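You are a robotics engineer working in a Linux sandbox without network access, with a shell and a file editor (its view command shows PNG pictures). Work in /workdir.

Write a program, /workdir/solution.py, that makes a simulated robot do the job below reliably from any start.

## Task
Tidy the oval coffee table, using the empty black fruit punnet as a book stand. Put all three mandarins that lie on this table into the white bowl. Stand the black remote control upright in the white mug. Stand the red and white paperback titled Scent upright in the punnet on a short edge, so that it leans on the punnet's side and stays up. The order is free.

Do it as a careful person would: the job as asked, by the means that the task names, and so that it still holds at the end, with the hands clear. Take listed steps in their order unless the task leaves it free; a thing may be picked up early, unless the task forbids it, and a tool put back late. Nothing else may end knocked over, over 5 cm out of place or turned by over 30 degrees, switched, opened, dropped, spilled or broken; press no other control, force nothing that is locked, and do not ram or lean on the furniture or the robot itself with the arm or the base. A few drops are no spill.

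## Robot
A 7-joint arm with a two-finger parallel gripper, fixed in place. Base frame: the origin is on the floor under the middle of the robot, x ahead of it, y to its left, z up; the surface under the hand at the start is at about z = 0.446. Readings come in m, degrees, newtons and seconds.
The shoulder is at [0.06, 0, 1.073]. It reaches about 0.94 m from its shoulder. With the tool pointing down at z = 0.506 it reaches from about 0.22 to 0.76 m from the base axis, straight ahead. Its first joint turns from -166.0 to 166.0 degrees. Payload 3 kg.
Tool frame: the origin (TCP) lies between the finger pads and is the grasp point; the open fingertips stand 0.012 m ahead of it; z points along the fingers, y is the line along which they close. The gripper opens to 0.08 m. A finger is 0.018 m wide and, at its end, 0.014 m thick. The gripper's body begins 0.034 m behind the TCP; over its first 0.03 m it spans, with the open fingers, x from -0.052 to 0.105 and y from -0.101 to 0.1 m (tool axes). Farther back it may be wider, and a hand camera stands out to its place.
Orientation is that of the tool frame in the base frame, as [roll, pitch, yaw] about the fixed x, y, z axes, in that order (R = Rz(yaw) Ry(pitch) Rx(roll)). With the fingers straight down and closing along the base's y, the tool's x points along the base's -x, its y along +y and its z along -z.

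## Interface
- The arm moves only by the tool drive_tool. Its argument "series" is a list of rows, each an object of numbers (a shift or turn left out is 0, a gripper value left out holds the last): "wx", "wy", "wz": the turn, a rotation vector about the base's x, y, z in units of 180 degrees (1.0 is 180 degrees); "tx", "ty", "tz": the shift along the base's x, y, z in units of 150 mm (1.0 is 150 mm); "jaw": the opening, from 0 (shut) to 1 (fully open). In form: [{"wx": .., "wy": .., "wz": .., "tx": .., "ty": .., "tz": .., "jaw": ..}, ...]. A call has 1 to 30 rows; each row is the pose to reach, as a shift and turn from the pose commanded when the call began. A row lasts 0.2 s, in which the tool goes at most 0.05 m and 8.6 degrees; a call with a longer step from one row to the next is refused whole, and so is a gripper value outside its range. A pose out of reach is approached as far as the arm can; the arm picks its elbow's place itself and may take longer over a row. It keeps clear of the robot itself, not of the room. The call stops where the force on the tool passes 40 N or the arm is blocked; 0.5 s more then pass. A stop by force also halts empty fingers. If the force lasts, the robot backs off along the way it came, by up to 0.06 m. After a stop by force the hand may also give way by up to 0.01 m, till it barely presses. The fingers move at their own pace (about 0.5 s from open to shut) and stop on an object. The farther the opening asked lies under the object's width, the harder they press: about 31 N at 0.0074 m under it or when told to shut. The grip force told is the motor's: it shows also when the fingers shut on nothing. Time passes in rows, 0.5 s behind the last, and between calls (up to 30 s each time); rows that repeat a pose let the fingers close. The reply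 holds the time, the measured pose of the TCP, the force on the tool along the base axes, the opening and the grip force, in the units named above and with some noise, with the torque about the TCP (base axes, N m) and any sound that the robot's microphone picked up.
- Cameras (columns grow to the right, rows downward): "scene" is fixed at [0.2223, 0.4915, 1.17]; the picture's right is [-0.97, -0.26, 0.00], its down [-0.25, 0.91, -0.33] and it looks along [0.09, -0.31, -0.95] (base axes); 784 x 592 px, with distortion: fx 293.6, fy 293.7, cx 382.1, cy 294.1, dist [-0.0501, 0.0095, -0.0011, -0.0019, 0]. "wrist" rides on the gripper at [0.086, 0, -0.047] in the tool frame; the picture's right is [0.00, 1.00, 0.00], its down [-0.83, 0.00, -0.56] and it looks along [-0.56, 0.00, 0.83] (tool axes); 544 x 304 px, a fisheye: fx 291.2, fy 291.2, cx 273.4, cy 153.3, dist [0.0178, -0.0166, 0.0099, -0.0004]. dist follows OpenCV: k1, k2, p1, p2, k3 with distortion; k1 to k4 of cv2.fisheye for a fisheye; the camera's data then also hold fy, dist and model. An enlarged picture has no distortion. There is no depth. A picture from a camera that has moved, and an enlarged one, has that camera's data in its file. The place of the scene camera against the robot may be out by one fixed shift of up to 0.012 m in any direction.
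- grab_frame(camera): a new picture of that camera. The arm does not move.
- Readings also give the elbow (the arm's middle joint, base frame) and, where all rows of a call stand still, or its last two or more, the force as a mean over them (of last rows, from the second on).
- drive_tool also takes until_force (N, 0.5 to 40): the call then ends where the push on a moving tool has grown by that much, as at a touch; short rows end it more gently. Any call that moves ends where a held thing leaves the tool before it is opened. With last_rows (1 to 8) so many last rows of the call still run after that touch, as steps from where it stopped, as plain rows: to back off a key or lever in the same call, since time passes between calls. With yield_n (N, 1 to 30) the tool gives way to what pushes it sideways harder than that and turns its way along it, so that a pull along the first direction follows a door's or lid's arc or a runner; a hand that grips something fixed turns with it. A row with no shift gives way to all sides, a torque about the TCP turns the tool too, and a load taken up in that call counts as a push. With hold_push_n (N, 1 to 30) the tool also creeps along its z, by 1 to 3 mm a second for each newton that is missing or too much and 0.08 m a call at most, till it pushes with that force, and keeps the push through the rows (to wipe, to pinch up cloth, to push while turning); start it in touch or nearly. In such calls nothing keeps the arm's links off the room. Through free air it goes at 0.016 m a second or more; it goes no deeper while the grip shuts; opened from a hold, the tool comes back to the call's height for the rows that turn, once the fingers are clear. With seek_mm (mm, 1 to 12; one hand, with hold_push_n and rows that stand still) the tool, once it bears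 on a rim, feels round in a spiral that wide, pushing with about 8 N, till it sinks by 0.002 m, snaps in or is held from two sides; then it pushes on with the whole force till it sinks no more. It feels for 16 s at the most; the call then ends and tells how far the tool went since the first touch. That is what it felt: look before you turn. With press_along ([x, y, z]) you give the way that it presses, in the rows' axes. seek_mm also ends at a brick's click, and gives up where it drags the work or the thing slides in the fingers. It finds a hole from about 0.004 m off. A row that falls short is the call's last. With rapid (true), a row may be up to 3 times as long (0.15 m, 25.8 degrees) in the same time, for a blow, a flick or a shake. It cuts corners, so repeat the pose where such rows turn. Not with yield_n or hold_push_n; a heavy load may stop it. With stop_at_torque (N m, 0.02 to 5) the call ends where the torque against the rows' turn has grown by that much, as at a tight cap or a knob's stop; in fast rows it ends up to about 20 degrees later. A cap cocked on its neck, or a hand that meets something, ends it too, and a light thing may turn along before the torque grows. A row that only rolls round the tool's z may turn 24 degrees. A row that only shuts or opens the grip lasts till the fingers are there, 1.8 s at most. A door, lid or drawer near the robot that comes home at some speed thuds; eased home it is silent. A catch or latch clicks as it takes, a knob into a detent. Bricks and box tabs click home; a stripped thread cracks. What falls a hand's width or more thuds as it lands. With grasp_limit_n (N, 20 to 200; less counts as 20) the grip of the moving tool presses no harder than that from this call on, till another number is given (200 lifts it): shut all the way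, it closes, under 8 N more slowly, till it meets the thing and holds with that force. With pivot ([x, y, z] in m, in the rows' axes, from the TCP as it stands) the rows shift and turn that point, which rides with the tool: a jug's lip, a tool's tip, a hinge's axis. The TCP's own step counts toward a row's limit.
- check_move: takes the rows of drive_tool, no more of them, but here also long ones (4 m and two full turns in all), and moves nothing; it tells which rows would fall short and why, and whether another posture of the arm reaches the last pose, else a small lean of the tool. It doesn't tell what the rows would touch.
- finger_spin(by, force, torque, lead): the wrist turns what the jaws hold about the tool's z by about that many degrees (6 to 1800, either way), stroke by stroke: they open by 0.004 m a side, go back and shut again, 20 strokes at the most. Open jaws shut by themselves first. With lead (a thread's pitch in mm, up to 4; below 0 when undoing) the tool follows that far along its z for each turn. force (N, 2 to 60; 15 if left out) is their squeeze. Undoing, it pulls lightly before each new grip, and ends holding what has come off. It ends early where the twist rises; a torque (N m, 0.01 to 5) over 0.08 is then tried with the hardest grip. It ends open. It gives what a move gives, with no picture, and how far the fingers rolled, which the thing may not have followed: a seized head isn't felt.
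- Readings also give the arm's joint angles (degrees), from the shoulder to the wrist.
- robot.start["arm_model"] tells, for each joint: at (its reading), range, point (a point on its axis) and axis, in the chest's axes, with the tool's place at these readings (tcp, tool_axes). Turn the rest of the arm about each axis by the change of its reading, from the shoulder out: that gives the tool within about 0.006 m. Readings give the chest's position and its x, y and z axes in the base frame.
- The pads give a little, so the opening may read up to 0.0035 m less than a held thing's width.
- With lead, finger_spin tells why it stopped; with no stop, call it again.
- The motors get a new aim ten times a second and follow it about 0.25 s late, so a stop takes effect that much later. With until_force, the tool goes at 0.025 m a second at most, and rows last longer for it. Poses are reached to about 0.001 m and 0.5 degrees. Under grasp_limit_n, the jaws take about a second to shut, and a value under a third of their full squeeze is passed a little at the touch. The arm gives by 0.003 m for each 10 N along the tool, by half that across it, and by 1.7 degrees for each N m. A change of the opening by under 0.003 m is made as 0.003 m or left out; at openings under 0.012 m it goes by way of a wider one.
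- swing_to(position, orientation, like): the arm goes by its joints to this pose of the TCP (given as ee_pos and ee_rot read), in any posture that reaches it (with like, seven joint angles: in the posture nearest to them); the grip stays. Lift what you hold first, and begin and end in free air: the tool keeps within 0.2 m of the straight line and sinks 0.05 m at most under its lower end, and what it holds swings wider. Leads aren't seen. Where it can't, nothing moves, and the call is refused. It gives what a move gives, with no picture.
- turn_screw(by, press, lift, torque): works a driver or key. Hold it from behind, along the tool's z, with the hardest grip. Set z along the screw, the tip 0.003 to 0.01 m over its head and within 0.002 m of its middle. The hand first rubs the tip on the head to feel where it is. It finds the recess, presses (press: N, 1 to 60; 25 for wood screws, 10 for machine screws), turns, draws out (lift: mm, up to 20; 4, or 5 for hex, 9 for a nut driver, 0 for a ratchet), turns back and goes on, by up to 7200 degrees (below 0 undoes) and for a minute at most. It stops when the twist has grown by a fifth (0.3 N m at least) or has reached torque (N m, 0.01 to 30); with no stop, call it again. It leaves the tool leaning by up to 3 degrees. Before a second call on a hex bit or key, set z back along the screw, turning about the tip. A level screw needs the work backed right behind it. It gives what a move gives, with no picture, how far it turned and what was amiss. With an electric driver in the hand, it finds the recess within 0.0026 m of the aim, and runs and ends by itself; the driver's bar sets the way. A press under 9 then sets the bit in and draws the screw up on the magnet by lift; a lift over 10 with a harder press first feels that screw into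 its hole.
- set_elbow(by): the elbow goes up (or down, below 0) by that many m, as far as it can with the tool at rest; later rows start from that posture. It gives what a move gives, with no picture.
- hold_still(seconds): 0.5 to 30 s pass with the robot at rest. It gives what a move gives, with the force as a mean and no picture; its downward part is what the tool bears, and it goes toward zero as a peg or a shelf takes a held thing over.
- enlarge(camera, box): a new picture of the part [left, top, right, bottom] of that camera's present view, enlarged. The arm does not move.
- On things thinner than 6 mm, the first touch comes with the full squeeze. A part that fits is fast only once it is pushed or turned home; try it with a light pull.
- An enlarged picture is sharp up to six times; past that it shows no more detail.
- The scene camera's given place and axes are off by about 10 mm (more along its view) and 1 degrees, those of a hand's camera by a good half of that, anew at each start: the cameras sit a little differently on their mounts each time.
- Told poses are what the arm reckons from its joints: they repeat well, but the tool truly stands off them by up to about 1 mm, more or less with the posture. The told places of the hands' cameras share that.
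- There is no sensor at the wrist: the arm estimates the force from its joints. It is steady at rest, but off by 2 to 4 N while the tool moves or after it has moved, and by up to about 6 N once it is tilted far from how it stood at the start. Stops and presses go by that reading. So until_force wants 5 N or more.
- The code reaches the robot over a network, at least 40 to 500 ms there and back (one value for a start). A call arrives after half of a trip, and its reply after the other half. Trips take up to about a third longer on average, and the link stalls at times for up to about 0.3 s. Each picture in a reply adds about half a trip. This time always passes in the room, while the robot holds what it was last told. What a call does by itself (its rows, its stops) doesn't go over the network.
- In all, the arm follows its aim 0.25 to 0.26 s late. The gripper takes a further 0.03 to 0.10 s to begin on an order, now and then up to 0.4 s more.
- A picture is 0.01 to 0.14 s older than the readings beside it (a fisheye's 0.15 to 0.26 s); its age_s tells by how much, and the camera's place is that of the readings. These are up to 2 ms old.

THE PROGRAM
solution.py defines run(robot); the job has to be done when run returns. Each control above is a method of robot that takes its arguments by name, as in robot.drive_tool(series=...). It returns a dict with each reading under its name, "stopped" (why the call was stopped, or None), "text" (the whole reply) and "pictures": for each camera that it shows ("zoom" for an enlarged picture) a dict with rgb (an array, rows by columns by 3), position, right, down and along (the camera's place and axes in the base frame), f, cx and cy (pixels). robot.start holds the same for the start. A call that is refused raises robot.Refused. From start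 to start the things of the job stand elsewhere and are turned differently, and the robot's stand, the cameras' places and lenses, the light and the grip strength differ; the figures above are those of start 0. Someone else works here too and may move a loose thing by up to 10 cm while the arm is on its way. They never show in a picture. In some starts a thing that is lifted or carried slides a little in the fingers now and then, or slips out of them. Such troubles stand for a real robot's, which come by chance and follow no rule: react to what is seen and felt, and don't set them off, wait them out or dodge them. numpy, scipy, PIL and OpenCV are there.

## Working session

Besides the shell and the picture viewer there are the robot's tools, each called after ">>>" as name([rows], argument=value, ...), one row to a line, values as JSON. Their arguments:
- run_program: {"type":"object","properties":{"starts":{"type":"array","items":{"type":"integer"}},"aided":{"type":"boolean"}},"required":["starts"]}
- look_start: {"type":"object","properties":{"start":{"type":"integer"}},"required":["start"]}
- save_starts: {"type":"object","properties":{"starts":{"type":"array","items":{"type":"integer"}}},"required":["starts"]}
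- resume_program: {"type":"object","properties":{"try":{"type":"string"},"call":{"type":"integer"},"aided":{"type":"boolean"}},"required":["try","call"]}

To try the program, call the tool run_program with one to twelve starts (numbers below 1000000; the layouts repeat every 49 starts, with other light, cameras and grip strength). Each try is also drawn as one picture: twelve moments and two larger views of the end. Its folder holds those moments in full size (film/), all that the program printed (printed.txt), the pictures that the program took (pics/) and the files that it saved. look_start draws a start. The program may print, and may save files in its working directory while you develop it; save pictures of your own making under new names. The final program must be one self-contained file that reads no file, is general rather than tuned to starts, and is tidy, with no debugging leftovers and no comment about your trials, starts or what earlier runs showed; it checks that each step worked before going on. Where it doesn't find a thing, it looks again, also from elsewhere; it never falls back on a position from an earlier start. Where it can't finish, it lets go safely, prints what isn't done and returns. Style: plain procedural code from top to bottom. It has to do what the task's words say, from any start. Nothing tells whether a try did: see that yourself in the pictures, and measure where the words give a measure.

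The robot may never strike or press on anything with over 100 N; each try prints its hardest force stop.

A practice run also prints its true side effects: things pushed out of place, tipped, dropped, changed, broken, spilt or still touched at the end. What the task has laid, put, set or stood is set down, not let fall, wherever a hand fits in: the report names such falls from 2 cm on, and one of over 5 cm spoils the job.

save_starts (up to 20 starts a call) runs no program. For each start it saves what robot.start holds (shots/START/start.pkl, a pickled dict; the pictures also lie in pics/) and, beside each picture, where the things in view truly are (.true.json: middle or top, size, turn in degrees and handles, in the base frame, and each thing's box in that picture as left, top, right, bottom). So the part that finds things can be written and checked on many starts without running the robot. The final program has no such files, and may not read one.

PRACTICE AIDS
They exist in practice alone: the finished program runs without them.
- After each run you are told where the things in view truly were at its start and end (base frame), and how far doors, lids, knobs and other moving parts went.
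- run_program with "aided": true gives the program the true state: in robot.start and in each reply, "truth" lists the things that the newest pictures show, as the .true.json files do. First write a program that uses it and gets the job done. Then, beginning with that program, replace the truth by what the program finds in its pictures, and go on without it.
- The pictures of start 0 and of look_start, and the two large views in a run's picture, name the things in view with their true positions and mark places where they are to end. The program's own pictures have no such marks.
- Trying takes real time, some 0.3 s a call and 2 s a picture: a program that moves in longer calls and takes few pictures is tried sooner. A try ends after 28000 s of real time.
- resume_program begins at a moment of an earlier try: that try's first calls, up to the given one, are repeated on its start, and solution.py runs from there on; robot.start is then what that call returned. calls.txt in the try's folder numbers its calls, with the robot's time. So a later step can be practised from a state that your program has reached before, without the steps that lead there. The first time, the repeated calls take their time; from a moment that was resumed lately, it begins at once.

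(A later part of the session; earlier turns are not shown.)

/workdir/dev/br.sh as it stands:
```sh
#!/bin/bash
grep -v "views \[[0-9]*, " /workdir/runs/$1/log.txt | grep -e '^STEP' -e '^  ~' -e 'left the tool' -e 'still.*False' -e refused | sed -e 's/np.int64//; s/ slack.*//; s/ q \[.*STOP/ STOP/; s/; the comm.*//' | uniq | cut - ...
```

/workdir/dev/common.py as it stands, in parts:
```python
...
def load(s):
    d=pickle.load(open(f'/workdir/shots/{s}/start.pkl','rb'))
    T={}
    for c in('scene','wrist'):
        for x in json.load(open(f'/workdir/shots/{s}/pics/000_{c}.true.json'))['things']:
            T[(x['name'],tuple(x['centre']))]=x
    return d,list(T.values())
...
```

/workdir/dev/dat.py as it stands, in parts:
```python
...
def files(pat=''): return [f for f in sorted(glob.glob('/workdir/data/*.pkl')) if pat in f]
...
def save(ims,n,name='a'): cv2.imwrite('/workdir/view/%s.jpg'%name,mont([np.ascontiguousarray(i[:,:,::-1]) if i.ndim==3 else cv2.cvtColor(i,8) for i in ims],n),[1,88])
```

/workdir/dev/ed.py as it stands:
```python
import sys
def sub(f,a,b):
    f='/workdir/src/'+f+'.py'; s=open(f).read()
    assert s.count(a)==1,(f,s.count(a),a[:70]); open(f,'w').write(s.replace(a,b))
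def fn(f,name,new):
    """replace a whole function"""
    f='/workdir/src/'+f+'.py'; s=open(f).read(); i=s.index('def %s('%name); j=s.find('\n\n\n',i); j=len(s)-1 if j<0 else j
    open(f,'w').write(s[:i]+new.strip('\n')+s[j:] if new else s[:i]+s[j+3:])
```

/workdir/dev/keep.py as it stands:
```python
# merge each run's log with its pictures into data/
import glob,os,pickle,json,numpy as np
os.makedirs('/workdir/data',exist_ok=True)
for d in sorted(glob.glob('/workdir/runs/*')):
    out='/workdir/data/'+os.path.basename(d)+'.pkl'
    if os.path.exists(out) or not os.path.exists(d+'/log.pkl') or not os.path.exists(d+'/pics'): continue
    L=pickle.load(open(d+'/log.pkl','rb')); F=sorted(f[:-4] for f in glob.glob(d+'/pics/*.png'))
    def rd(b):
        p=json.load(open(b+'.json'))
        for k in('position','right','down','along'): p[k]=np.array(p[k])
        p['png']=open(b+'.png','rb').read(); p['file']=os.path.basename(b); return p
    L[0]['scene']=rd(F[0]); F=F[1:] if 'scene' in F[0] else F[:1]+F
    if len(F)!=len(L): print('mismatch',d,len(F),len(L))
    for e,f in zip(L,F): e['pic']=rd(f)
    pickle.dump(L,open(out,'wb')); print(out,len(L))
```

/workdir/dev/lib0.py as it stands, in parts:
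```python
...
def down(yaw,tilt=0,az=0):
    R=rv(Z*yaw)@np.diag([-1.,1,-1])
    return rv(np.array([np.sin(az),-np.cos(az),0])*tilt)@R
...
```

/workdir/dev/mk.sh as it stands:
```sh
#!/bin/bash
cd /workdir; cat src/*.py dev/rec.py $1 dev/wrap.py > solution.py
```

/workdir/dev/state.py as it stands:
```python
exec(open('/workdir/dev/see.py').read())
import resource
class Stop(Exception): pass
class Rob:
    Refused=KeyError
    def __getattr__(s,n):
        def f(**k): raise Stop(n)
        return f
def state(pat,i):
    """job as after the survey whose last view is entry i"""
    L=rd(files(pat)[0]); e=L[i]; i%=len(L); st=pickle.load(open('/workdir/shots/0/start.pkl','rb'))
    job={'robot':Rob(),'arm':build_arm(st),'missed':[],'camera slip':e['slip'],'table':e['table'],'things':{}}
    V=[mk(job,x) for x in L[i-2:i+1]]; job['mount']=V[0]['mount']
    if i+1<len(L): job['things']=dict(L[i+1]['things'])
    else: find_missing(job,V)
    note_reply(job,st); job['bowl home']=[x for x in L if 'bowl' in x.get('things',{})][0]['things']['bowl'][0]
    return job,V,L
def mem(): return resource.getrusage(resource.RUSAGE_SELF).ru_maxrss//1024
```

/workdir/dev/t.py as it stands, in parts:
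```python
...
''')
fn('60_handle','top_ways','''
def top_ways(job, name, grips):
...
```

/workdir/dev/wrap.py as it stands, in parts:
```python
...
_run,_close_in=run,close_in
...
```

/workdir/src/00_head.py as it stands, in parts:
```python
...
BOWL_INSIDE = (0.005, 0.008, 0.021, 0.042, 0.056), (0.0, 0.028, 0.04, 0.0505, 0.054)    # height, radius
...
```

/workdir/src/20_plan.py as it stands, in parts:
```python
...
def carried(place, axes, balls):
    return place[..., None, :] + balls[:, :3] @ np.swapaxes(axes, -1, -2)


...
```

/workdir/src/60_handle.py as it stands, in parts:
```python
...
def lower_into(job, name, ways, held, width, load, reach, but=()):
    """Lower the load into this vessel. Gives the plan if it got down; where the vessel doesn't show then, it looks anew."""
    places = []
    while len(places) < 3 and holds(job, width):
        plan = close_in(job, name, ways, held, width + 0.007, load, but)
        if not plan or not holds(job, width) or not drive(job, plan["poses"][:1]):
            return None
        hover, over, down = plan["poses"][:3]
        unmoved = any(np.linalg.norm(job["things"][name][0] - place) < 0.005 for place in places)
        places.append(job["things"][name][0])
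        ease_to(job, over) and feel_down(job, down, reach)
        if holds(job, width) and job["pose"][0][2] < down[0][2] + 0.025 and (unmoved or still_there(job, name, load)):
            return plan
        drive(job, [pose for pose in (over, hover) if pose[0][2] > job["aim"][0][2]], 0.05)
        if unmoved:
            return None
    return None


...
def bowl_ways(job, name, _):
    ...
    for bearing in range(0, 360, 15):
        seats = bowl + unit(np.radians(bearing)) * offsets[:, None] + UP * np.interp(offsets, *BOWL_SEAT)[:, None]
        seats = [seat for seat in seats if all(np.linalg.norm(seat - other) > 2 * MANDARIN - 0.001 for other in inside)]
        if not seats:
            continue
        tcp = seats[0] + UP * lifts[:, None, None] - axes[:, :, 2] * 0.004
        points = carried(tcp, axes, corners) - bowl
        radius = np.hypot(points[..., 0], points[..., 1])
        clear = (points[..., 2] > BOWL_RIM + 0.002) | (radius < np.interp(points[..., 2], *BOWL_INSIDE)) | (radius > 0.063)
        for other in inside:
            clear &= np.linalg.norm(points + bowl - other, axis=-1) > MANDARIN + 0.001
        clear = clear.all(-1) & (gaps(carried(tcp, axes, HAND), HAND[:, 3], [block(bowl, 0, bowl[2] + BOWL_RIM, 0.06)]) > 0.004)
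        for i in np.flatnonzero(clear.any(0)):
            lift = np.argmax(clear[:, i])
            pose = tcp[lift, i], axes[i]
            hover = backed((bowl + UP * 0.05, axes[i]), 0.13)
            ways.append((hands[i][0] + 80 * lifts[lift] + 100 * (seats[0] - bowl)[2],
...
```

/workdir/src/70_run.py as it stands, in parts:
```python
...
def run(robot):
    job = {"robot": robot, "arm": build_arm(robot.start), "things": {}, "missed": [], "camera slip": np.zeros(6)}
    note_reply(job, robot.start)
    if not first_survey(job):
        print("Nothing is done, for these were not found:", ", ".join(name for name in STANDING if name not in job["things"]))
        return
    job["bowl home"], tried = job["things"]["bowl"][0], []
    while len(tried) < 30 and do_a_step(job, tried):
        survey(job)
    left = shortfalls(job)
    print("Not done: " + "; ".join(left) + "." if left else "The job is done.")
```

View /workdir/runs/032_start31/film.png

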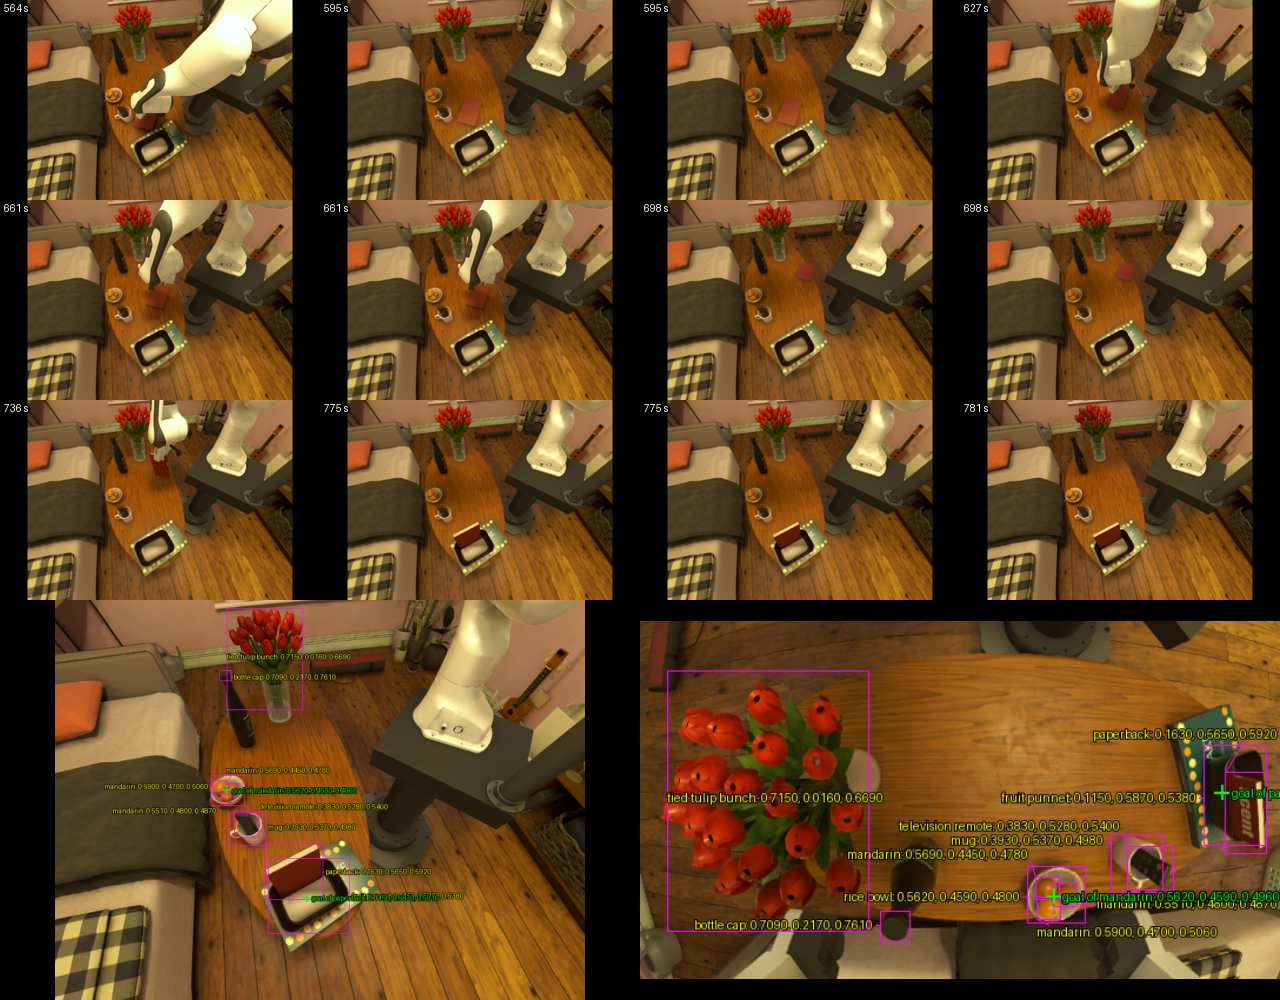

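```bash
cd /workdir && python dev/keep.py; bash dev/br.sh 032_start31 | cut -c1-200 | head -30; python dev/mkres.py 028_start24 307
```

```text
/workdir/data/032_start31.pkl 19
  ~ turned book drag_ways ('((4.886921905584122), 0.14, (0.0), 0)', 'c1.20
STEP book_to_punnet turned book cpu 3
  ~ turned book shove_ways ('(0, 0, 0)', 'c0.30
STEP book_to_punnet turned book cpu 8
  ~ turned book scoop_ways ('((-1, -1, (-0.046), -14), (0.4886921905584123))', 'c2.39
  ~ punnet punnet_ways ('(-1.5707963267948966, 3.141592653589793)', 'c-0.44
STEP book_to_punnet turned book cpu 4
```

>>> resume_program(try="028_start24", call=307, aided=true)

```text
start 24: the program ran to its end; ended at 666 s after 50 calls; force stops 0; side effects: mandarin was let fall 2 cm into its place; picture: runs/033_start24/film.png
truly, at the start (base frame, m): mandarin middle [0.753, 0.339, 0.475], turned 119.0 degrees; rice bowl middle [0.59, 0.466, 0.483], turned 20.0 degrees; mandarin middle [0.569, 0.277, 0.475], turned -113.0 degrees; television remote middle [0.46, 0.341, 0.463], turned 136.0 degrees; mug middle [0.37, 0.492, 0.501], turned -37.0 degrees; paperback middle [0.455, 0.121, 0.463], turned -76.0 degrees; fruit punnet middle [0.194, 0.639, 0.541], turned -121.0 degrees; mandarin middle [0.339, 0.23, 0.475], turned 113.0 degrees; tied tulip bunch middle [0.76, 0.03, 0.672], turned -136.0 degrees; bottle cap middle [0.766, 0.231, 0.763], turned 14.0 degrees; flower vase middle [0.738, 0.019, 0.553], turned -136.0 degrees
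truly, at the end (base frame, m): mandarin middle [0.558, 0.466, 0.508], turned 154.0 degrees; rice bowl middle [0.59, 0.466, 0.483], turned 20.0 degrees; mandarin middle [0.589, 0.447, 0.481], turned -81.0 degrees; television remote middle [0.357, 0.507, 0.543], turned 15.0 degrees; mug middle [0.37, 0.492, 0.501], turned -37.0 degrees; paperback middle [0.242, 0.614, 0.595], turned -30.0 degrees; fruit punnet middle [0.195, 0.639, 0.541], turned -120.0 degrees; mandarin middle [0.591, 0.491, 0.491], turned 99.0 degrees; bottle cap middle [0.766, 0.231, 0.763], turned 14.0 degrees; tied tulip bunch middle [0.76, 0.03, 0.672], turned -136.0 degrees
truly, parts that move: remote channel down button slides from 0 (shut) to 2 (open) mm: -0 at the start, -0 to -0 on the way, -0 at the end; remote channel up button slides from 0 (shut) to 2 (open) mm: -0 at the start, -0 to -0 on the way, -0 at the end; remote volume down button slides from 0 (shut) to 2 (open) mm: -0 at the start, -0 to -0 on the way, -0 at the end; remote volume up button slides from 0 (shut) to 2 (open) mm: -0 at the start, -0 to -0 on the way, -0 at the end; remote mute button slides from 0 (shut) to 2 (open) mm: -0 at the start, -0 to -0 on the way, -0 at the end; remote power button slides from 0 (shut) to 2 (open) mm: -0 at the start, -0 to -0 on the way, -0 at the end
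book [] cpu 8
```

```bash
cd /workdir && cat > dev/ends.py <<'E'
# final state of each run, from the logged truth
import sys,glob,pickle,numpy as np
for d in sorted(x for p in sys.argv[1:] for x in glob.glob('/workdir/runs/%s*/log.pkl'%p)):
    L=pickle.load(open(d,'rb')); T=max([e['truth'] for e in L[-3:]],key=len); T0=max([e['truth'] for e in L[:12]],key=len)
    g=lambda T,n:[x for x in T if x['name']==n]
    if not g(T,'rice bowl'): continue
    b=np.array(g(T,'rice bowl')[0]['centre']); z=b[2]-0.028
    M=sorted((round((x['centre'][2]-z)*1000),round(np.linalg.norm((x['centre']-b)[:2])*1000)) for x in g(T,'mandarin'))
    mv=lambda n:'%d/%d'%(np.linalg.norm(np.array(g(T,n)[0]['centre'])-g(T0,n)[0]['centre'])*1000,(g(T,n)[0]['yaw']-g(T0,n)[0]['yaw']+180)%360-180) if g(T,n) and g(T0,n) else '?'
    ti=lambda n:(g(T,n)[0].get('tilt'),round((g(T,n)[0]['centre'][2]-z)*1000)) if g(T,n) else '?'
    print(d.split('/')[-2],M,'bowl',mv('rice bowl'),'mug',mv('mug'),'punnet',mv('fruit punnet'),'book',ti('paperback'),'remote',ti('television remote'))
E
python dev/ends.py 02
```

```text
020_start108 [(26, 16), (38, 27), (48, 31)] bowl 0/-1 mug 0/0 punnet 1/0 book (78, 139) remote (90, 88)
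020_start164 [(26, 19), (34, 23), (52, 30)] bowl 2/-3 mug 0/0 punnet 0/0 book (0, 8) remote (90, 88)
020_start216 [(27, 18), (33, 23), (51, 32)] bowl 52/1 mug 0/0 punnet 1/0 book (79, 139) remote (90, 88)
020_start24 [(27, 20), (35, 24), (50, 30)] bowl 1/0 mug 0/0 punnet 0/0 book (0, 8) remote (0, 9)
020_start271 [(20, 159), (26, 18), (36, 25)] bowl 1/-1 mug 0/0 punnet 0/0 book (0, 8) remote (0, 8)
020_start55 [(27, 16), (37, 24), (53, 30)] bowl 10/9 mug 0/0 punnet 0/0 book (79, 139) remote (90, 88)
023_start164 [(26, 17), (39, 26), (49, 30)] bowl 0/-1 mug 0/0 punnet 1/0 book (103, 139) remote (90, 88)
023_start216 [(27, 15), (39, 27), (57, 33)] bowl 9/-6 mug 0/0 punnet 1/0 book (77, 139) remote (90, 88)
023_start24 [(20, 207), (26, 18), (36, 23)] bowl 1/-1 mug 0/0 punnet 1/0 book (78, 139) remote (90, 88)
023_start271 [(26, 18), (37, 25), (48, 29)] bowl 0/-1 mug 0/0 punnet 0/0 book (77, 139) remote (90, 87)
023_start319 [(26, 18), (35, 24), (53, 32)] bowl 63/6 mug 0/0 punnet 0/0 book (78, 139) remote (90, 87)
023_start371 [(26, 17), (35, 25), (52, 31)] bowl 14/2 mug 0/0 punnet 6/2 book (40, 113) remote (90, 88)
023_start429 [(27, 16), (39, 25), (45, 29)] bowl 2/5 mug 0/0 punnet 1/0 book (78, 139) remote (90, 88)
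023_start446 [(26, 18), (33, 24), (58, 30)] bowl 56/3 mug 0/0 punnet 1/0 book (77, 139) remote (90, 87)
023_start497 [(27, 17), (37, 25), (51, 30)] bowl 10/4 mug 0/0 punnet 0/-1 book (79, 139) remote (90, 87)
023_start548 [(27, 20), (37, 26), (46, 27)] bowl 7/-3 mug 0/0 punnet 0/0 book (77, 139) remote (90, 88)
023_start598 [(28, 17), (36, 24), (56, 30)] bowl 1/-1 mug 4/-1 punnet 1/0 book (78, 139) remote (111, 85)
023_start650 [(26, 18), (33, 24), (53, 31)] bowl 78/1 mug 0/0 punnet 0/0 book (77, 138) remote (90, 87)
026_start983 [(20, 219), (20, 220), (20, 232)] bowl 0/0 mug 0/0 punnet 0/0 book (0, 8) remote (0, 9)
026_start985 [(20, 264), (20, 322), (20, 340)] bowl 0/0 mug 0/0 punnet 0/0 book (0, 8) remote (0, 8)
027_start10 [(20, 141), (20, 157), (20, 381)] bowl 0/0 mug 0/0 punnet 0/0 book (0, 8) remote (0, 9)
027_start1006 [(20, 159), (20, 168), (20, 464)] bowl 0/0 mug 0/0 punnet 0/0 book (0, 8) remote (0, 8)
027_start1013 [(20, 146), (20, 153), (20, 440)] bowl 0/0 mug 0/0 punnet 0/0 book (0, 8) remote (0, 8)
027_start3 [(20, 219), (20, 220), (20, 232)] bowl 0/0 mug 0/0 punnet 0/0 book (0, 8) remote (0, 9)
027_start31 [(20, 139), (20, 168), (20, 240)] bowl 0/0 mug 0/0 punnet 0/0 book (0, 8) remote (0, 9)
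027_start37 [(20, 159), (20, 196), (20, 338)] bowl 0/0 mug 0/0 punnet 0/0 book (0, 8) remote (0, 9)
027_start49 [(20, 131), (20, 172), (20, 353)] bowl 0/0 mug 0/0 punnet 0/0 book (0, 8) remote (0, 8)
027_start51 [(20, 176), (20, 235), (20, 471)] bowl 0/0 mug 0/0 punnet 0/0 book (0, 8) remote (0, 8)
027_start52 [(20, 219), (20, 220), (20, 232)] bowl 0/0 mug 0/0 punnet 0/0 book (0, 8) remote (0, 9)
027_start55 [(20, 158), (20, 239), (20, 330)] bowl 0/0 mug 0/0 punnet 0/0 book (0, 8) remote (0, 8)
027_start993 [(20, 179), (20, 229), (20, 280)] bowl 0/0 mug 0/0 punnet 0/0 book (0, 8) remote (0, 8)
027_start999 [(20, 152), (20, 174), (20, 252)] bowl 0/0 mug 0/0 punnet 0/0 book (0, 8) remote (0, 8)
028_start24 [(26, 19), (36, 25), (53, 32)] bowl 0/0 mug 0/0 punnet 0/0 book (90, 94) remote (90, 88)
028_start3 [(27, 18), (33, 24), (47, 28)] bowl 0/2 mug 0/0 punnet 2/1 book (81, 140) remote (90, 88)
028_start37 [(28, 17), (37, 24), (49, 30)] bowl 5/0 mug 0/0 punnet 3/1 book (81, 140) remote (90, 88)
029_start10 [(27, 15), (39, 27), (55, 31)] bowl 4/-8 mug 0/0 punnet 3/-1 book (82, 140) remote (90, 88)
029_start12 [(26, 18), (35, 23), (51, 30)] bowl 5/4 mug 0/0 punnet 1/-1 book (81, 140) remote (90, 88)
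029_start216 [(27, 17), (38, 26), (50, 29)] bowl 6/0 mug 0/-1 punnet 2/0 book (81, 140) remote (90, 88)
029_start22 [(26, 18), (40, 27), (48, 28)] bowl 25/-3 mug 0/0 punnet 2/-1 book (82, 140) remote (90, 88)
029_start24 [(26, 18), (36, 25), (51, 30)] bowl 0/0 mug 0/-1 punnet 2/0 book (81, 139) remote (90, 88)
029_start28 [(27, 19), (34, 22), (52, 30)] bowl 4/3 mug 0/0 punnet 2/0 book (81, 140) remote (90, 88)
029_start31 [(26, 16), (35, 24), (54, 30)] bowl 3/1 mug 0/0 punnet 0/0 book (164, 30) remote (90, 88)
029_start319 [(27, 18), (36, 26), (44, 29)] bowl 100/6 mug 1/1 punnet 2/0 book (82, 139) remote (90, 87)
029_start371 [(26, 19), (33, 24), (50, 30)] bowl 5/3 mug 0/0 punnet 1/1 book (81, 140) remote (90, 88)
029_start41 [(26, 16), (36, 26), (51, 30)] bowl 0/0 mug 0/0 punnet 0/0 book (0, 8) remote (90, 88)
029_start42 [(26, 17), (36, 26), (50, 30)] bowl 23/-2 mug 0/0 punnet 2/0 book (81, 139) remote (90, 87)
029_start446 [(27, 14), (41, 27), (53, 31)] bowl 6/1 mug 0/0 punnet 3/0 book (81, 139) remote (111, 85)
```

```bash
cd /workdir && python dev/keep.py >/dev/null; for r in 029_start28 029_start371; do echo $r; grep -A9 "~ bowl bowl_ways" runs/$r/log.txt | cut -c1-150 | sed 's/ q \[.*\]//' ; done
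```

```text
029_start28
  ~ bowl bowl_ways ('(255, np.int64(94))', 'c4.65 slack 0.07 room 0.071 gap 0.050')
   #77 drive 142.0 1  [0.7227, -0.0631, 0.6218] F [-0.6, 0.0, -1.3] o 0.0423  
   #78 drive 146.6 20 8 [0.7568, -0.083, 0.5335] F [-0.1, 0.3, -1.8] o 0.0421  
   #79 drive 148.8 8 8 [0.757, -0.0832, 0.4978] F [0.0, 0.1, -0.3] o 0.0421  
   #80 drive 150.4 5 5.5 [0.757, -0.0831, 0.4937] F [0.9, -1.1, -0.3] o 0.042  
  = still bowl view 17 0.39 [1.7 0.4 0. ]
  = still bowl True
   #83 drive 153.1 2  [0.7568, -0.0826, 0.4934] F [0.6, 0.4, 0.0] o 0.0499  
   #84 drive 154.8 5  [0.7565, -0.0831, 0.5336] F [-0.7, -0.7, 0.1] o 0.0505  
   #85 drive 156.2 4  [0.7221, -0.0639, 0.6221] F [-0.9, 0.8, 0.2] o 0.0505  
--
  ~ bowl bowl_ways ('(135, np.int64(70))', 'c5.70 slack 0.21 room 0.072 gap 0.025')
   #110 drive 195.2 1  [0.7355, -0.0657, 0.6266] F [-0.4, 0.1, -0.7] o 0.0426  
   #111 drive 199.0 16 8 [0.7395, -0.0484, 0.552] F [-0.6, -0.3, 0.0] o 0.0426  
   #112 drive 201.5 8 8 [0.7385, -0.0487, 0.5199] F [-1.7, 0.0, 2.4] o 0.0426  STOP stopped in row 8: the force on the 
   #113 drive 202.6 1 5.5 [0.7385, -0.0484, 0.5198] F [-1.5, 0.1, 2.6] o 0.0426  STOP stopped in row 1: the force on th
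  = still bowl view 23 0.59 [ 0.5 -0.6 -0. ]
  = still bowl True
   #116 drive 205.0 2  [0.7386, -0.0485, 0.52] F [-2.1, -0.3, 2.8] o 0.0505  
   #117 drive 206.4 4  [0.7383, -0.0489, 0.5513] F [-0.3, -0.6, -0.6] o 0.0506  
   #118 drive 207.6 3  [0.7348, -0.0656, 0.6256] F [-0.8, 1.1, -0.4] o 0.0506  
--
  ~ bowl bowl_ways ('(225, np.int64(347))', 'c6.26 slack 0.19 room 0.065 gap 0.054')
   #143 drive 246.7 1  [0.7175, -0.0664, 0.6222] F [-1.3, 0.8, -1.3] o 0.0432  
   #144 drive 250.3 15 8 [0.7336, -0.0925, 0.5537] F [-1.4, 0.7, 0.1] o 0.0432  
   #145 drive 252.4 8 8 [0.7334, -0.0924, 0.5173] F [-1.6, 0.1, 0.0] o 0.0432  
   #146 drive 254.0 5 5.5 [0.7337, -0.0926, 0.5139] F [-0.7, 0.1, -0.3] o 0.0432  
  = still bowl view 29 0.73 [-0.5 -0.7  0. ]
  = still bowl True
   #149 drive 256.4 2  [0.7336, -0.0927, 0.5139] F [-0.6, -0.5, 0.4] o 0.0512  
   #150 drive 258.0 5  [0.7331, -0.0927, 0.554] F [0.5, 0.7, 0.6] o 0.0512  
   #151 drive 259.2 3  [0.7175, -0.0664, 0.6225] F [-1.3, -1.0, -0.2] o 0.0512  
029_start371
  ~ bowl bowl_ways ('(255, np.int64(94))', 'c4.66 slack 0.07 room 0.071 gap 0.050')
   #76 drive 140.8 1  [0.7233, -0.0646, 0.6228] F [-1.2, 0.6, -0.6] o 0.0427  
   #77 drive 145.4 20 8 [0.7585, -0.0837, 0.5335] F [-2.0, 0.6, -0.1] o 0.0427  
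   #78 drive 147.7 8 8 [0.758, -0.0838, 0.4982] F [1.5, 0.4, 1.2] o 0.0427  
   #79 drive 149.3 5 5.5 [0.7582, -0.0836, 0.4941] F [0.5, 1.0, 2.5] o 0.0427  
  = still bowl view 17 0.35 [3.2 1.6 0. ]
  = still bowl True
   #82 drive 151.8 2  [0.7582, -0.0835, 0.4943] F [0.9, 2.1, 2.6] o 0.0502  
   #83 drive 153.4 5  [0.7576, -0.0836, 0.5333] F [1.2, 1.1, -2.4] o 0.0507  
   #84 drive 155.0 4  [0.7231, -0.0645, 0.6225] F [0.6, 0.1, 1.0] o 0.0507  
--
  ~ bowl bowl_ways ('(135, np.int64(71))', 'c5.96 slack 0.21 room 0.072 gap 0.026')
   #108 drive 194.2 1  [0.7182, -0.0649, 0.6225] F [-0.9, -0.3, -0.8] o 0.0427  
   #109 drive 197.9 15 8 [0.7369, -0.0487, 0.5537] F [1.3, -0.6, -1.2] o 0.0427  
   #110 drive 200.2 8 8 [0.7382, -0.049, 0.5241] F [-1.2, 1.9, 3.3] o 0.0427  STOP stopped in row 8: the force on the to
   #111 drive 201.4 2 5.5 [0.7375, -0.0488, 0.5237] F [0.3, 0.8, 2.9] o 0.0427  STOP stopped in row 2: the force on the t
  = still bowl view 23 0.53 [ 2.8 -1.6 -0. ]
  = still bowl True
   #114 drive 203.8 2  [0.7374, -0.0488, 0.5239] F [0.7, 1.0, 2.9] o 0.0507  
   #115 drive 205.3 4  [0.7374, -0.0486, 0.5534] F [-0.3, 1.5, 1.2] o 0.0507  
   #116 drive 206.7 3  [0.7178, -0.0642, 0.6219] F [-0.2, 1.5, 0.4] o 0.0507  
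--
  ~ bowl bowl_ways ('(225, np.int64(347))', 'c6.46 slack 0.19 room 0.064 gap 0.057')
   #141 drive 244.9 1  [0.7194, -0.0667, 0.6222] F [0.5, 1.7, -1.0] o 0.0432  
   #142 drive 248.5 15 8 [0.7337, -0.0951, 0.555] F [0.8, 2.2, 0.3] o 0.0432  
   #143 drive 250.8 8 8 [0.7343, -0.0952, 0.5197] F [-0.3, 1.0, 0.7] o 0.0432  
   #144 drive 252.4 5 5.5 [0.7348, -0.0944, 0.5165] F [-1.1, 0.8, 0.7] o 0.0432  
  = still bowl view 29 0.70 [-0.4 -1.2 -0. ]
  = still bowl True
   #147 drive 254.9 2  [0.7348, -0.0944, 0.516] F [0.1, 1.1, 1.9] o 0.051  
   #148 drive 256.6 5  [0.734, -0.0953, 0.5555] F [1.9, 2.0, -2.5] o 0.0512  
   #149 drive 257.8 3  [0.7191, -0.0673, 0.6226] F [1.8, 1.7, 1.1] o 0.0512  
```

```bash
cd /workdir && cat > /tmp/t1.py <<'E'
exec(open('/workdir/dev/state.py').read())
ims=[]
for pat in ('029_start28','029_start371'):
    L=rd(files(pat)[0])
    for i in (17,23,29):
        ims.append(L[i]['pic']['rgb']); e=L[i]; b=e['things']['bowl'][0]
        print(pat,i,((e['pose'][0]-b)*1000).round(), 'z',e['pose'][1][:,2],'y',e['pose'][1][:,1])
        for s in (-1,1):
            P=carried(*e['pose'],np.array([(x,s*y,z) for x in (-.009,.009) for y,z in ((0.0215,0.012),(0.0355,0.012),(0.038,-0.004),(0.043,-0.018))]))-b
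            print('   ',[(int(np.hypot(*p[:2])*1000),int(p[2]*1000)) for p in P])
save(ims,3)
E
python /tmp/t1.py
```

```text
029_start28 17 [ -5. -16.  45.] z [ 0.309 -0.033 -0.95 ] y [-0.77   0.578 -0.271]
    [(29, 40), (42, 44), (40, 60), (42, 75), (37, 38), (48, 41), (48, 57), (50, 72)]
    [(13, 29), (26, 25), (33, 40), (42, 51), (25, 26), (34, 22), (40, 37), (49, 49)]
029_start28 23 [-20.  19.  71.] z [ 0.177 -0.015 -0.984] y [-0.627  0.769 -0.124]
    [(8, 63), (11, 64), (11, 81), (13, 95), (11, 60), (13, 62), (15, 78), (19, 93)]
    [(48, 57), (61, 56), (66, 71), (72, 84), (48, 55), (61, 53), (66, 69), (73, 82)]
029_start28 29 [-23. -23.  65.] z [ 0.311 -0.031 -0.95 ] y [ 0.597 -0.771  0.221]
    [(40, 47), (47, 44), (53, 58), (61, 70), (25, 51), (35, 48), (42, 62), (50, 74)]
    [(47, 56), (56, 59), (58, 75), (61, 89), (33, 60), (45, 63), (46, 79), (49, 93)]
029_start371 17 [ -5. -15.  45.] z [ 0.306 -0.031 -0.952] y [-0.768  0.583 -0.266]
    [(28, 40), (41, 44), (40, 60), (42, 74), (36, 37), (47, 41), (47, 57), (49, 71)]
    [(13, 29), (27, 25), (34, 39), (42, 51), (25, 26), (34, 22), (40, 37), (49, 49)]
029_start371 23 [-21.  20.  74.] z [ 0.306 -0.028 -0.952] y [-0.603  0.768 -0.216]
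    [(8, 69), (10, 72), (7, 88), (9, 102), (11, 65), (13, 68), (16, 84), (19, 98)]
    [(48, 60), (61, 57), (67, 71), (74, 84), (47, 56), (61, 53), (67, 68), (75, 80)]
029_start371 29 [-25. -24.  67.] z [ 0.306 -0.029 -0.952] y [ 0.599 -0.771  0.216]
    [(42, 49), (49, 46), (55, 60), (63, 73), (27, 53), (37, 50), (43, 64), (52, 77)]
    [(48, 58), (57, 61), (59, 77), (63, 91), (34, 62), (46, 65), (47, 81), (50, 95)]
```

View /workdir/view/a.jpg

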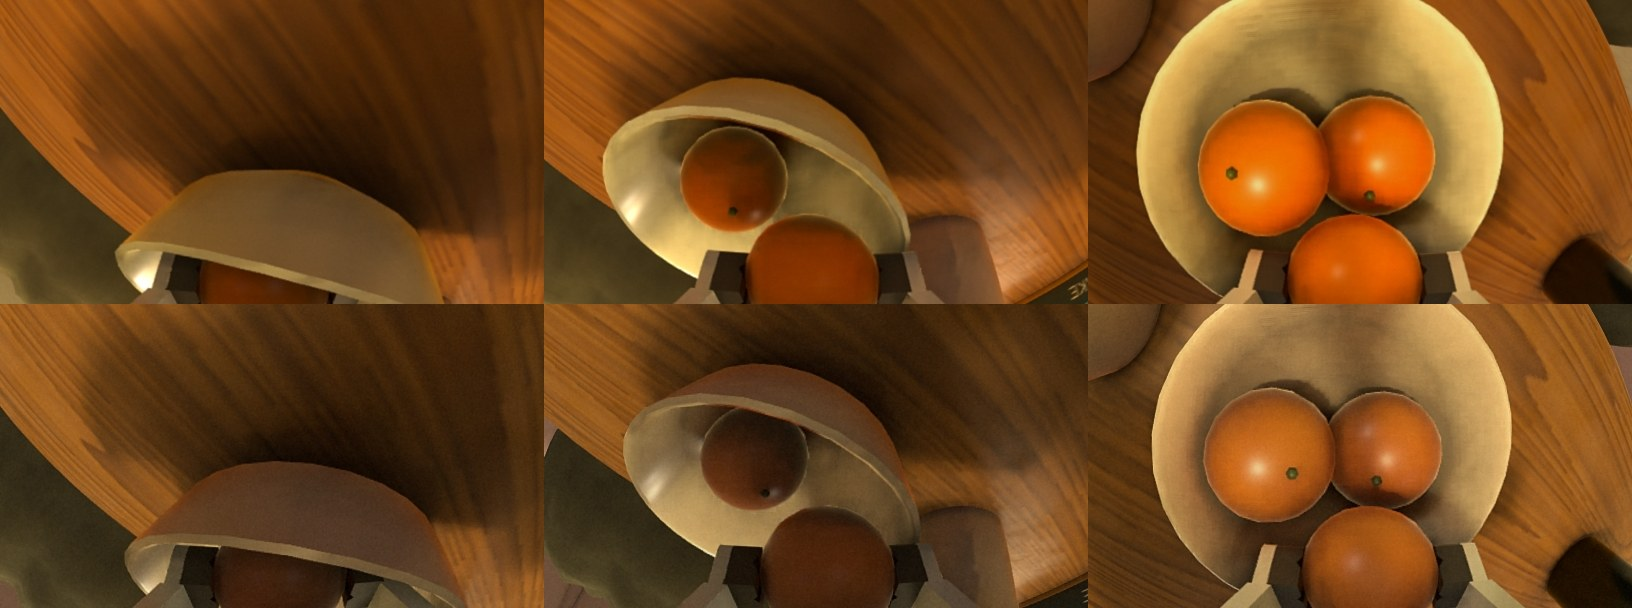

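```bash
cd /workdir/dev && python - <<'E'
from ed import *
sub('60_handle',''' | (radius < np.interp(points[..., 2], *BOWL_INSIDE)) | (radius > 0.063)''',''' | (radius < np.interp(points[..., 2], *BOWL_INSIDE))''')
sub('60_handle','''job["pose"][0][2] < down[0][2] + 0.025 and''','''job["pose"][0][2] < down[0][2] + 0.013 + reach and''')
E
cd ..; cat dev/dry.py; cat dev/dryall.sh; bash dev/br.sh 029_start319 | cut -c1-150
```

```text
# kinematic stand-in for the robot with crude attach rules
import sys,runpy,time,io,contextlib,traceback; sys.path.insert(0,'/workdir/dev')
from common import *
from scipy.spatial.transform import Rotation as Rot
import glob,os,resource
for _f in sorted(glob.glob('/workdir/src/*.py')): exec(compile(open(_f).read(),_f,'exec'))
M=globals(); np.set_printoptions(precision=3,suppress=True,linewidth=170)
exec([l for l in open('/workdir/dev/aidlook.py') if l.startswith('OUTLINE')][0])
def truth(job):
    r=job['robot']; th={}; k=1
    for x in r.T:
        if r.held and r.held[0] is x and r.held[2]>0.01: continue
        n,c=x['name'],x['p']; y=heading(x['R'][:,0]); foot=np.array([c[0],c[1],r.z]); flat=abs(x['R'][2,2])>0.94
        if n=='rice bowl': th['bowl']=foot,y
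        if n=='mug': th['mug']=foot-unit(y)*0.0155,y
        if n=='fruit punnet': th['punnet']=foot+UP*CAKE_BOX,y
        if n=='television remote': th['remote' if flat else 'upright remote']=foot,y+np.pi/2
        if n=='paperback': th['book' if flat else 'upright book']=(foot,y+np.pi) if flat else (foot+UP*CAKE_BOX,heading(x['R'][:,1]))
        if n=='mandarin': th['mandarin %d'%k]=c-UP*0.0205,0.0; k+=1
    return th
def survey(job):
    set_jaws(job,0.08); job['things']={**{n:v for n,v in job['things'].items() if n in STANDING},**truth(job)}; t=job['table']
    look_from(job,[(0,viewpoint(job,t['place']-unit(t['yaw'])*0.12,0.66,t['yaw']+np.pi/2,l,tool_axes(t['yaw']+np.pi/2))) for l in (0.14,0.3)])
def take_view(job,load): pass
def first_survey(job):
    c,y=truth(job)['punnet']; a=y+np.radians(71); f=lambda u,v: c-UP*CAKE_BOX+unit(a)*u+unit(a+np.pi/2)*v
    job['table']=dict(place=f(0.495,0.038),yaw=a+0.08,half=np.array([0.585,0.29]),bulge=OUTLINE); job['mount']=np.array([0.086,0,-0.047]),np.array([[0,1,0],[-0.829,0,-0.559],[-0.559,0,0.829]]).T
    job['things'].update(box=(f(0.021,-0.031),y+np.radians(4)),bottle=(f(0.68,0.175),0),vase=(f(0.82,0.02),0),tulips=(f(0.82,0.02),0)); survey(job); return True
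def look_at(job,name,load):
    r=job['robot']; note_reply(job,r.rep(),job['aim']); r.looks+=1; th=job['things']
    if r.looks==r.shake and name!='punnet':
        x=min(r.T,key=lambda x:np.linalg.norm((x['p']-th[name][0])[:2])+x.get('in',0)); rad=dict(mandarin=0.024,bowl=0.06,mug=0.06,remote=0.06,book=0.1)[kind(name)]
        for _ in range(50):
            d=unit(r.R.uniform(0,7))*r.R.uniform(0.03,0.1); q=th[name][0]+d
            if beyond_edge(job['table'],q)<-0.05 and gaps((q+UP*0.01)[None],rad,obstacles(job,name,*placed_mandarins(job)))>0.005 and np.linalg.norm(q[:2])<max(0.8,np.linalg.norm(x['p'][:2])):
                for y in [x]+[y for y in r.T if y.get('in') and name=='bowl']: y['p']=y['p']+d
                print('MOVED',name[:4]); break
    th[name]=min([v for n,v in truth(job).items() if kind(n)==kind(name) and all(np.linalg.norm(v[0]-w[0])>0.001 for o,w in th.items() if o!=name and kind(o)==kind(n))],key=lambda v:np.linalg.norm(v[0]-th[name][0])); return True
def still_there(*a): return True
def remote_droop(*a): return 0.0
def _named(f):
    def g(job,name):
        b=job['reply']; f(job,name)
        if job['reply'] is not b: print('STEP',f.__name__,name)
    return g
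for _n in 'mandarin_to_bowl pull_bowl hook_mandarin rake_mandarin return_bowl remote_to_mug book_to_punnet'.split(): globals()[_n]=_named(globals()[_n])
class Dry:
    class Refused(Exception): pass
    def __init__(s,n):
        s.R=np.random.default_rng(n); s.looks=0; s.shake=s.R.integers(1,11) if n>=49 else -1; d,T=load(n%49); T=[x for x in T if x['name'] in('mandarin','rice bowl','mug','television remote','paperback','fruit punnet')]
        s.T=[dict(name=x['name'],p=np.array(x['centre']),R=turn(UP*np.radians(x['yaw']))) for x in T]; s.z=get(T,'fruit punnet')[0]['centre'][2]-0.086
        s.arm=M['build_arm'](d); s.arm['range']=np.radians(d['arm_model']['range']); s.q=np.radians([d['joint angles']]); s.o=0.08; s.held=None; s.t=0; s.d=d; s.aim=s.pose(); s.start=s.rep(); s.bad=0
    def pose(s): p,R=M['forward'](s.arm,s.q)[:2]; return p[0],R[0]
    def rep(s,stop=None):
        p,R=s.pose(); T=[dict(name=x['name'],centre=x['p'].round(3).tolist(),yaw=round(np.degrees(np.arctan2(x['R'][1,0],x['R'][0,0]))),tilt=round(np.degrees(np.arccos(np.clip(x['R'][2,2],-1,1)))),foot_top_z=0) for x in s.T]
        return dict(s.d,truth=T,time=round(s.t),stopped=stop,ee_pos=p.round(4).tolist(),ee_rot=Rot.from_matrix(R).as_euler('xyz',True).tolist(),opening=s.o,**{'joint angles':np.degrees(s.q[0]).tolist()})
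    def follow(s):
        if s.held: x,g,w=s.held; x['p'],x['R']=M['joined'](s.pose(),g)
    def attach(s,x,w): p,R=s.pose(); s.held=x,((x['p']-p)@R,R.T@x['R']),w
    def swing_to(s,position,orientation,like): s.q=np.radians([like]); s.follow(); s.t+=1.7; s.aim=s.pose(); return s.rep()
    def drive_tool(s,series,until_force=None,**k):
        if s.held and s.held[2]==0: s.held=None
        p0,R0=s.aim; s.t+=0.5+0.2*len(series); X=lambda n:[x for x in s.T if x['name']==n]
        for r in series:
            g=lambda *a:np.array([r.get(x,0) for x in a]); old=s.pose(); s.aim=p0+g('tx','ty','tz')*0.15,turn(g('wx','wy','wz')*np.pi)@R0
            s.q,e=M['inverse'](s.arm,s.q,*s.aim,10); p,R=s.pose(); s.follow()
            if e[0]>0.003: print('  SHORT',e); s.aim=s.pose(); return s.rep('short')
            want=r.get('jaw',-1)*0.08; bk=X('paperback')[0]; bw=X('rice bowl')[0]
            if s.held and s.held[2]==0:
                bk['p'][2]=s.z+0.008
                if M['lowest_tip']((p,R),s.o)>s.z+0.018: s.held=None
            if want>=0:
                if s.held and s.held[2] and want>s.held[2]:
                    x=s.held[0]; s.held=None
                    if x['name']=='mandarin': off=np.linalg.norm((x['p']-bw['p'])[:2]); z=s.z+(np.interp(off,*M['BOWL_SEAT']) if off<0.04 else 0.0205); print('   fall',round((x['p'][2]-z)*1000)); x['p'][2]=z; x['in']=off<0.04
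                if not s.held and want==0:
                    for x in s.T:
                        d=np.linalg.norm(x['p']-p); n=x['name']
                        if n=='mandarin' and d<0.012: s.attach(x,0.043)
                        if n=='television remote' and d<0.072 and abs((x['p']-p)@R[:,1])<0.017: s.attach(x,0.044)
                        if n=='rice bowl' and d<0.1 and s.o<0.02 and not s.held: v=(x['p']-p)[:2]; x['p'][:2]=p[:2]+v/np.linalg.norm(v)*0.055; s.attach(x,0.003)
                        if n=='paperback' and d<0.15 and abs(R[2,1])>0.6:
                            n_=-unit(M['heading'](R[:,2])); x['p'],x['R']=M['swung']((x['p'],x['R']),x['p']-n_*(np.abs(n_@x['R'])@[0.0935,0.064,0])-UP*0.008,np.cross(n_,UP)*np.arccos(abs(R[2,1]))); s.attach(x,0.016)
                s.o=max(want,s.held[2] if s.held else 0)
            if not s.held and until_force==16 and abs(s.o-0.07)<1e-4:
                q=np.abs((p+R[:,2]*0.008-bk['p'])@bk['R'])
                if q[0]<0.0935+0.0095 and q[1]<0.064+0.0095: s.attach(bk,0)
            if until_force==M['TOUCH']:
                if s.held and s.held[0]['p'][2]<s.z+(0.0905 if s.held[2]>0.03 else 0.1395): s.aim=s.pose(); return s.rep('as much as was asked')
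            if not s.held and s.o>0.079 and until_force==16:
                for x in X('mandarin'):
                    if np.linalg.norm(x['p']-p)<0.06: x['p'][:2]+=(p-old[0])[:2]*0.7
            if s.held and s.held[2]==0.044:
                r_=s.held[0]; tip=r_['p']+r_['R'][:,1]*0.07*np.sign(-r_['R'][2,1])
                for x in X('mandarin'):
                    if np.linalg.norm(x['p']-tip)<0.034: x['p'][:2]+=(p-old[0])[:2]
            if not s.held and abs(s.o-0.05)<1e-4 and p[2]<s.z+0.055 and until_force and 0.04<np.linalg.norm((bw['p']-p)[:2])<0.068+0.031*(abs(R[2,1])>0.1):
                for x in [bw]+[x for x in X('mandarin') if x.get('in')]: x['p'][:2]+=(p-old[0])[:2]
        return s.rep()
    def grab_frame(s,**k): return s.rep()
    enlarge=hold_still=grab_frame
if __name__=='__main__':
    quiet=sys.argv[1]=='-q'
    for n in sys.argv[1+quiet:]:
        t=time.time(); b=io.StringIO(); r=Dry(int(n))
        with contextlib.redirect_stdout(b if quiet else sys.stdout):
            try: M['run'](r)
            except Exception as e: print('EXC',traceback.format_exc()[-600:])
        L=b.getvalue().splitlines()
        print(n,'%.0fs'%(time.time()-t),'T%d M%d'%(r.t,resource.getrusage(0).ru_maxrss>>10),' '.join(l.split()[1][:3] if l.startswith('STEP') else '' if 'fall' in l else l.strip() for l in L if not l.startswith(('   state','   in hand'))),flush=True)
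#!/bin/bash
cd /tmp; export OMP_NUM_THREADS=1 OPENBLAS_NUM_THREADS=1
echo "$@" | tr ' ' '\n' | xargs -P${P:-2} -I{} timeout 400 python /workdir/dev/dry.py -q {} 2>&1 | sort -n | cut -c1-230
  ~ bowl pull_ways ('(3, 0, 12, 1)', 'c2.71
STEP pull_bowl bowl cpu 1
  ~ mandarin 3 mandarin_ways ('(70, 0.0)', 'c0.47
  ~ bowl bowl_ways ('(195, (530))', 'c4.56
STEP mandarin_to_bowl mandarin 3 cpu 3
  ~ mandarin 2 mandarin_ways ('(460, 0.0)', 'c0.01
  ~ bowl bowl_ways ('(315, (393))', 'c5.98
STEP mandarin_to_bowl mandarin 2 cpu 4
  ~ mandarin 1 mandarin_ways ('(302, 0.0)', 'c1.46
  ~ bowl bowl_ways ('(255, (460))', 'c6.58
STEP mandarin_to_bowl mandarin 1 cpu 2
  ~ bowl push_ways ('(16, 10, 90)', 'c5.10
STEP return_bowl bowl cpu 0
  ~ bowl push_ways ('(16, 10, 90)', 'c7.00
STEP return_bowl bowl cpu 0
  ~ remote remote_ways ('(1, 63)', 'c1.00
  ~ mug mug_ways ('300', 'c0.68
STEP remote_to_mug remote cpu 2
  ~ book shove_ways ('(3.141592653589793, -15, 0)', 'c0.91
STEP book_to_punnet book cpu 8
  ~ book scoop_ways ('((-1, -1, (0.046), 28), (0.3490658503988659))', 'c2.32
  ~ punnet punnet_ways ('(-1.5707963267948966, 3.141592653589793)', 'c-0.46
STEP book_to_punnet book cpu 4
  ~ bowl push_ways None
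  ~ bowl pull_ways ('(8, 20, 17, 1)', 'c6.32
STEP return_bowl bowl cpu 2
  ~ bowl push_ways None
  ~ bowl pull_ways ('(19, 40, 17, -1)', 'c7.62
STEP return_bowl bowl cpu 2
```

```bash
cd /workdir && python - <<'E'
s=open('dev/dry.py').read()
s=s.replace("class Dry:","""_close_in=close_in
def close_in(job,name,ways,*a,**k):
    p=_close_in(job,name,ways,*a,**k)
    if p and ways in (pull_ways,push_ways): print('[%s %d g%d]'%(ways.__name__[:4],1000*np.linalg.norm(p['poses'][-1][0]-p['poses'][-2][0]),1000*p['gap']))
    elif p and p['gap']<0.008: print('[%s g%d]'%(ways.__name__[:4],1000*p['gap']))
    return p
class Dry:""",1)
open('dev/dry.py','w').write(s)
E
time bash dev/dryall.sh $(seq 0 48) > /tmp/dry1.txt; sed 's/The job is done./OK/' /tmp/dry1.txt
```

```text
Still running in the background as job /tmp/bash_jobs.1000/cee54ab5485c (pid 12176).
```

```bash
cat /tmp/bash_jobs.1000/cee54ab5485c/stdout | sed 's/ T[0-9]* M[0-9]*//'
```

```text
0 29s [pull 83 g26] pul  man  man hoo  man [push 90 g36] ret rem boo boo OK
1 28s [pull 40 g41] pul [mand g6]  man  man  man [push 48 g16] ret rem boo boo OK
2 26s [pull 20 g31] pul  man  man  man rem boo boo OK
3 27s  man  man hoo hoo  man rem boo boo OK
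4 37s [pull 76 g31] pul  man  man [remo g4] rak  man [push 112 g24] ret [remo g4] rem boo boo OK
5 27s [pull 52 g51] pul  man  man  man [push 59 g53] ret rem boo boo OK
6 29s [pull 32 g40] pul  man  man  man [slid g6] rem rem boo boo OK
7 27s [pull 39 g26] pul  man  man  man [push 47 g50] ret rem boo boo OK
8 27s  man  man hoo  man rem boo boo OK
9 26s [pull 71 g30] pul  man  man  man [push 107 g30] ret [remo g5] rem boo boo OK
10 30s  man  man hoo  man rem boo boo OK
11 30s [pull 35 g40] pul  man  man  man [push 44 g66] ret rem boo boo OK
12 24s [pull 47 g42] pul  man  man  man [push 56 g44] ret rem boo boo OK
13 29s [pull 75 g24] pul  man  man  man [push 95 g44] ret rem boo boo OK
14 28s  man  man  man [remo g4] rem boo boo OK
15 28s  man  man  man rem rem boo boo OK
16 27s [pull 63 g18] pul  man  man  man [push 71 g29] ret rem boo boo OK
17 34s  man  man hoo  man rem boo boo OK
18 24s [pull 51 g25] pul  man  man  man [push 59 g28] ret rem boo boo OK
19 32s [pull 85 g14] pul  man  man  man [push 94 g31] ret rem boo boo OK
20 29s [pull 47 g31] pul  man  man  man [push 55 g36] ret rem boo boo OK
21 30s [pull 38 g17] pul  man  man  man [push 46 g20] ret rem boo boo OK
22 47s [pull 23 g26] pul  man  man  man rem boo boo boo OK
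23 25s [pull 44 g19] pul  man  man  man [push 52 g36] ret rem boo boo OK
24 66s  man  man boo boo rak rak  man rem OK
25 22s [pull 99 g26] pul  man  man  man [push 93 g7] ret rem boo boo OK
26 39s  man  man rak  man rem [shov g4] boo boo boo OK
27 30s  man  man hoo hoo  man rem boo boo OK
28 33s [pull 67 g23] pul  man  man  man [push 104 g37] ret rem rem boo boo OK
29 31s [pull 15 g41] pul  man  man  man [remo g4] rem boo boo OK
30 35s [pull 19 g24] pul  man  man  man rem boo boo OK
31 26s  man  man  man rem rem boo boo OK
32 30s [pull 78 g29] pul  man  man  man [push 99 g29] ret rem boo boo OK
33 48s  man  man rak  man rem boo boo boo OK
34 34s [pull 52 g17] pul  man  man  man [push 60 g29] ret rem boo boo OK
35 28s [pull 44 g43] pul  man  man  man [push 52 g49] ret rem boo boo OK
36 27s  man  man  man [remo g4] rem boo boo OK
37 23s  man  man  man rem [shov g7] boo boo OK
38 28s [pull 71 g27] pul  man  man  man [push 92 g63] ret rem boo boo OK
39 25s [pull 56 g14] pul  man  man  man [push 64 g35] ret rem boo boo OK
40 29s [pull 89 g12] pul [mand g4]  man  man  man [push 97 g44] ret rem boo boo OK
41 64s  man  man rak [mand g4]  man rem boo boo boo boo OK
42 58s boo boo rem [pull 105 g7] pul  man  man  man [pull 99 g24] ret rem rem Not done: only 0 of the three mandarins can be seen in the bowl.
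43 24s [pull 75 g18] pul  man  man  man [push 95 g27] ret rem boo boo OK
44 28s [pull 85 g22] pul  man  man  man [push 92 g44] ret rem boo boo OK
45 31s [pull 51 g20] pul  man  man  man [push 60 g68] ret rem boo boo OK
46 26s [pull 75 g19] pul  man  man  man [push 83 g23] ret rem boo boo OK
47 52s hoo hoo boo boo [slid g5] rem [pull 79 g27] pul  man  man  man [push 100 g24] ret rem OK
48 26s [pull 52 g30] pul  man  man  man [push 59 g50] ret rem boo boo OK
```

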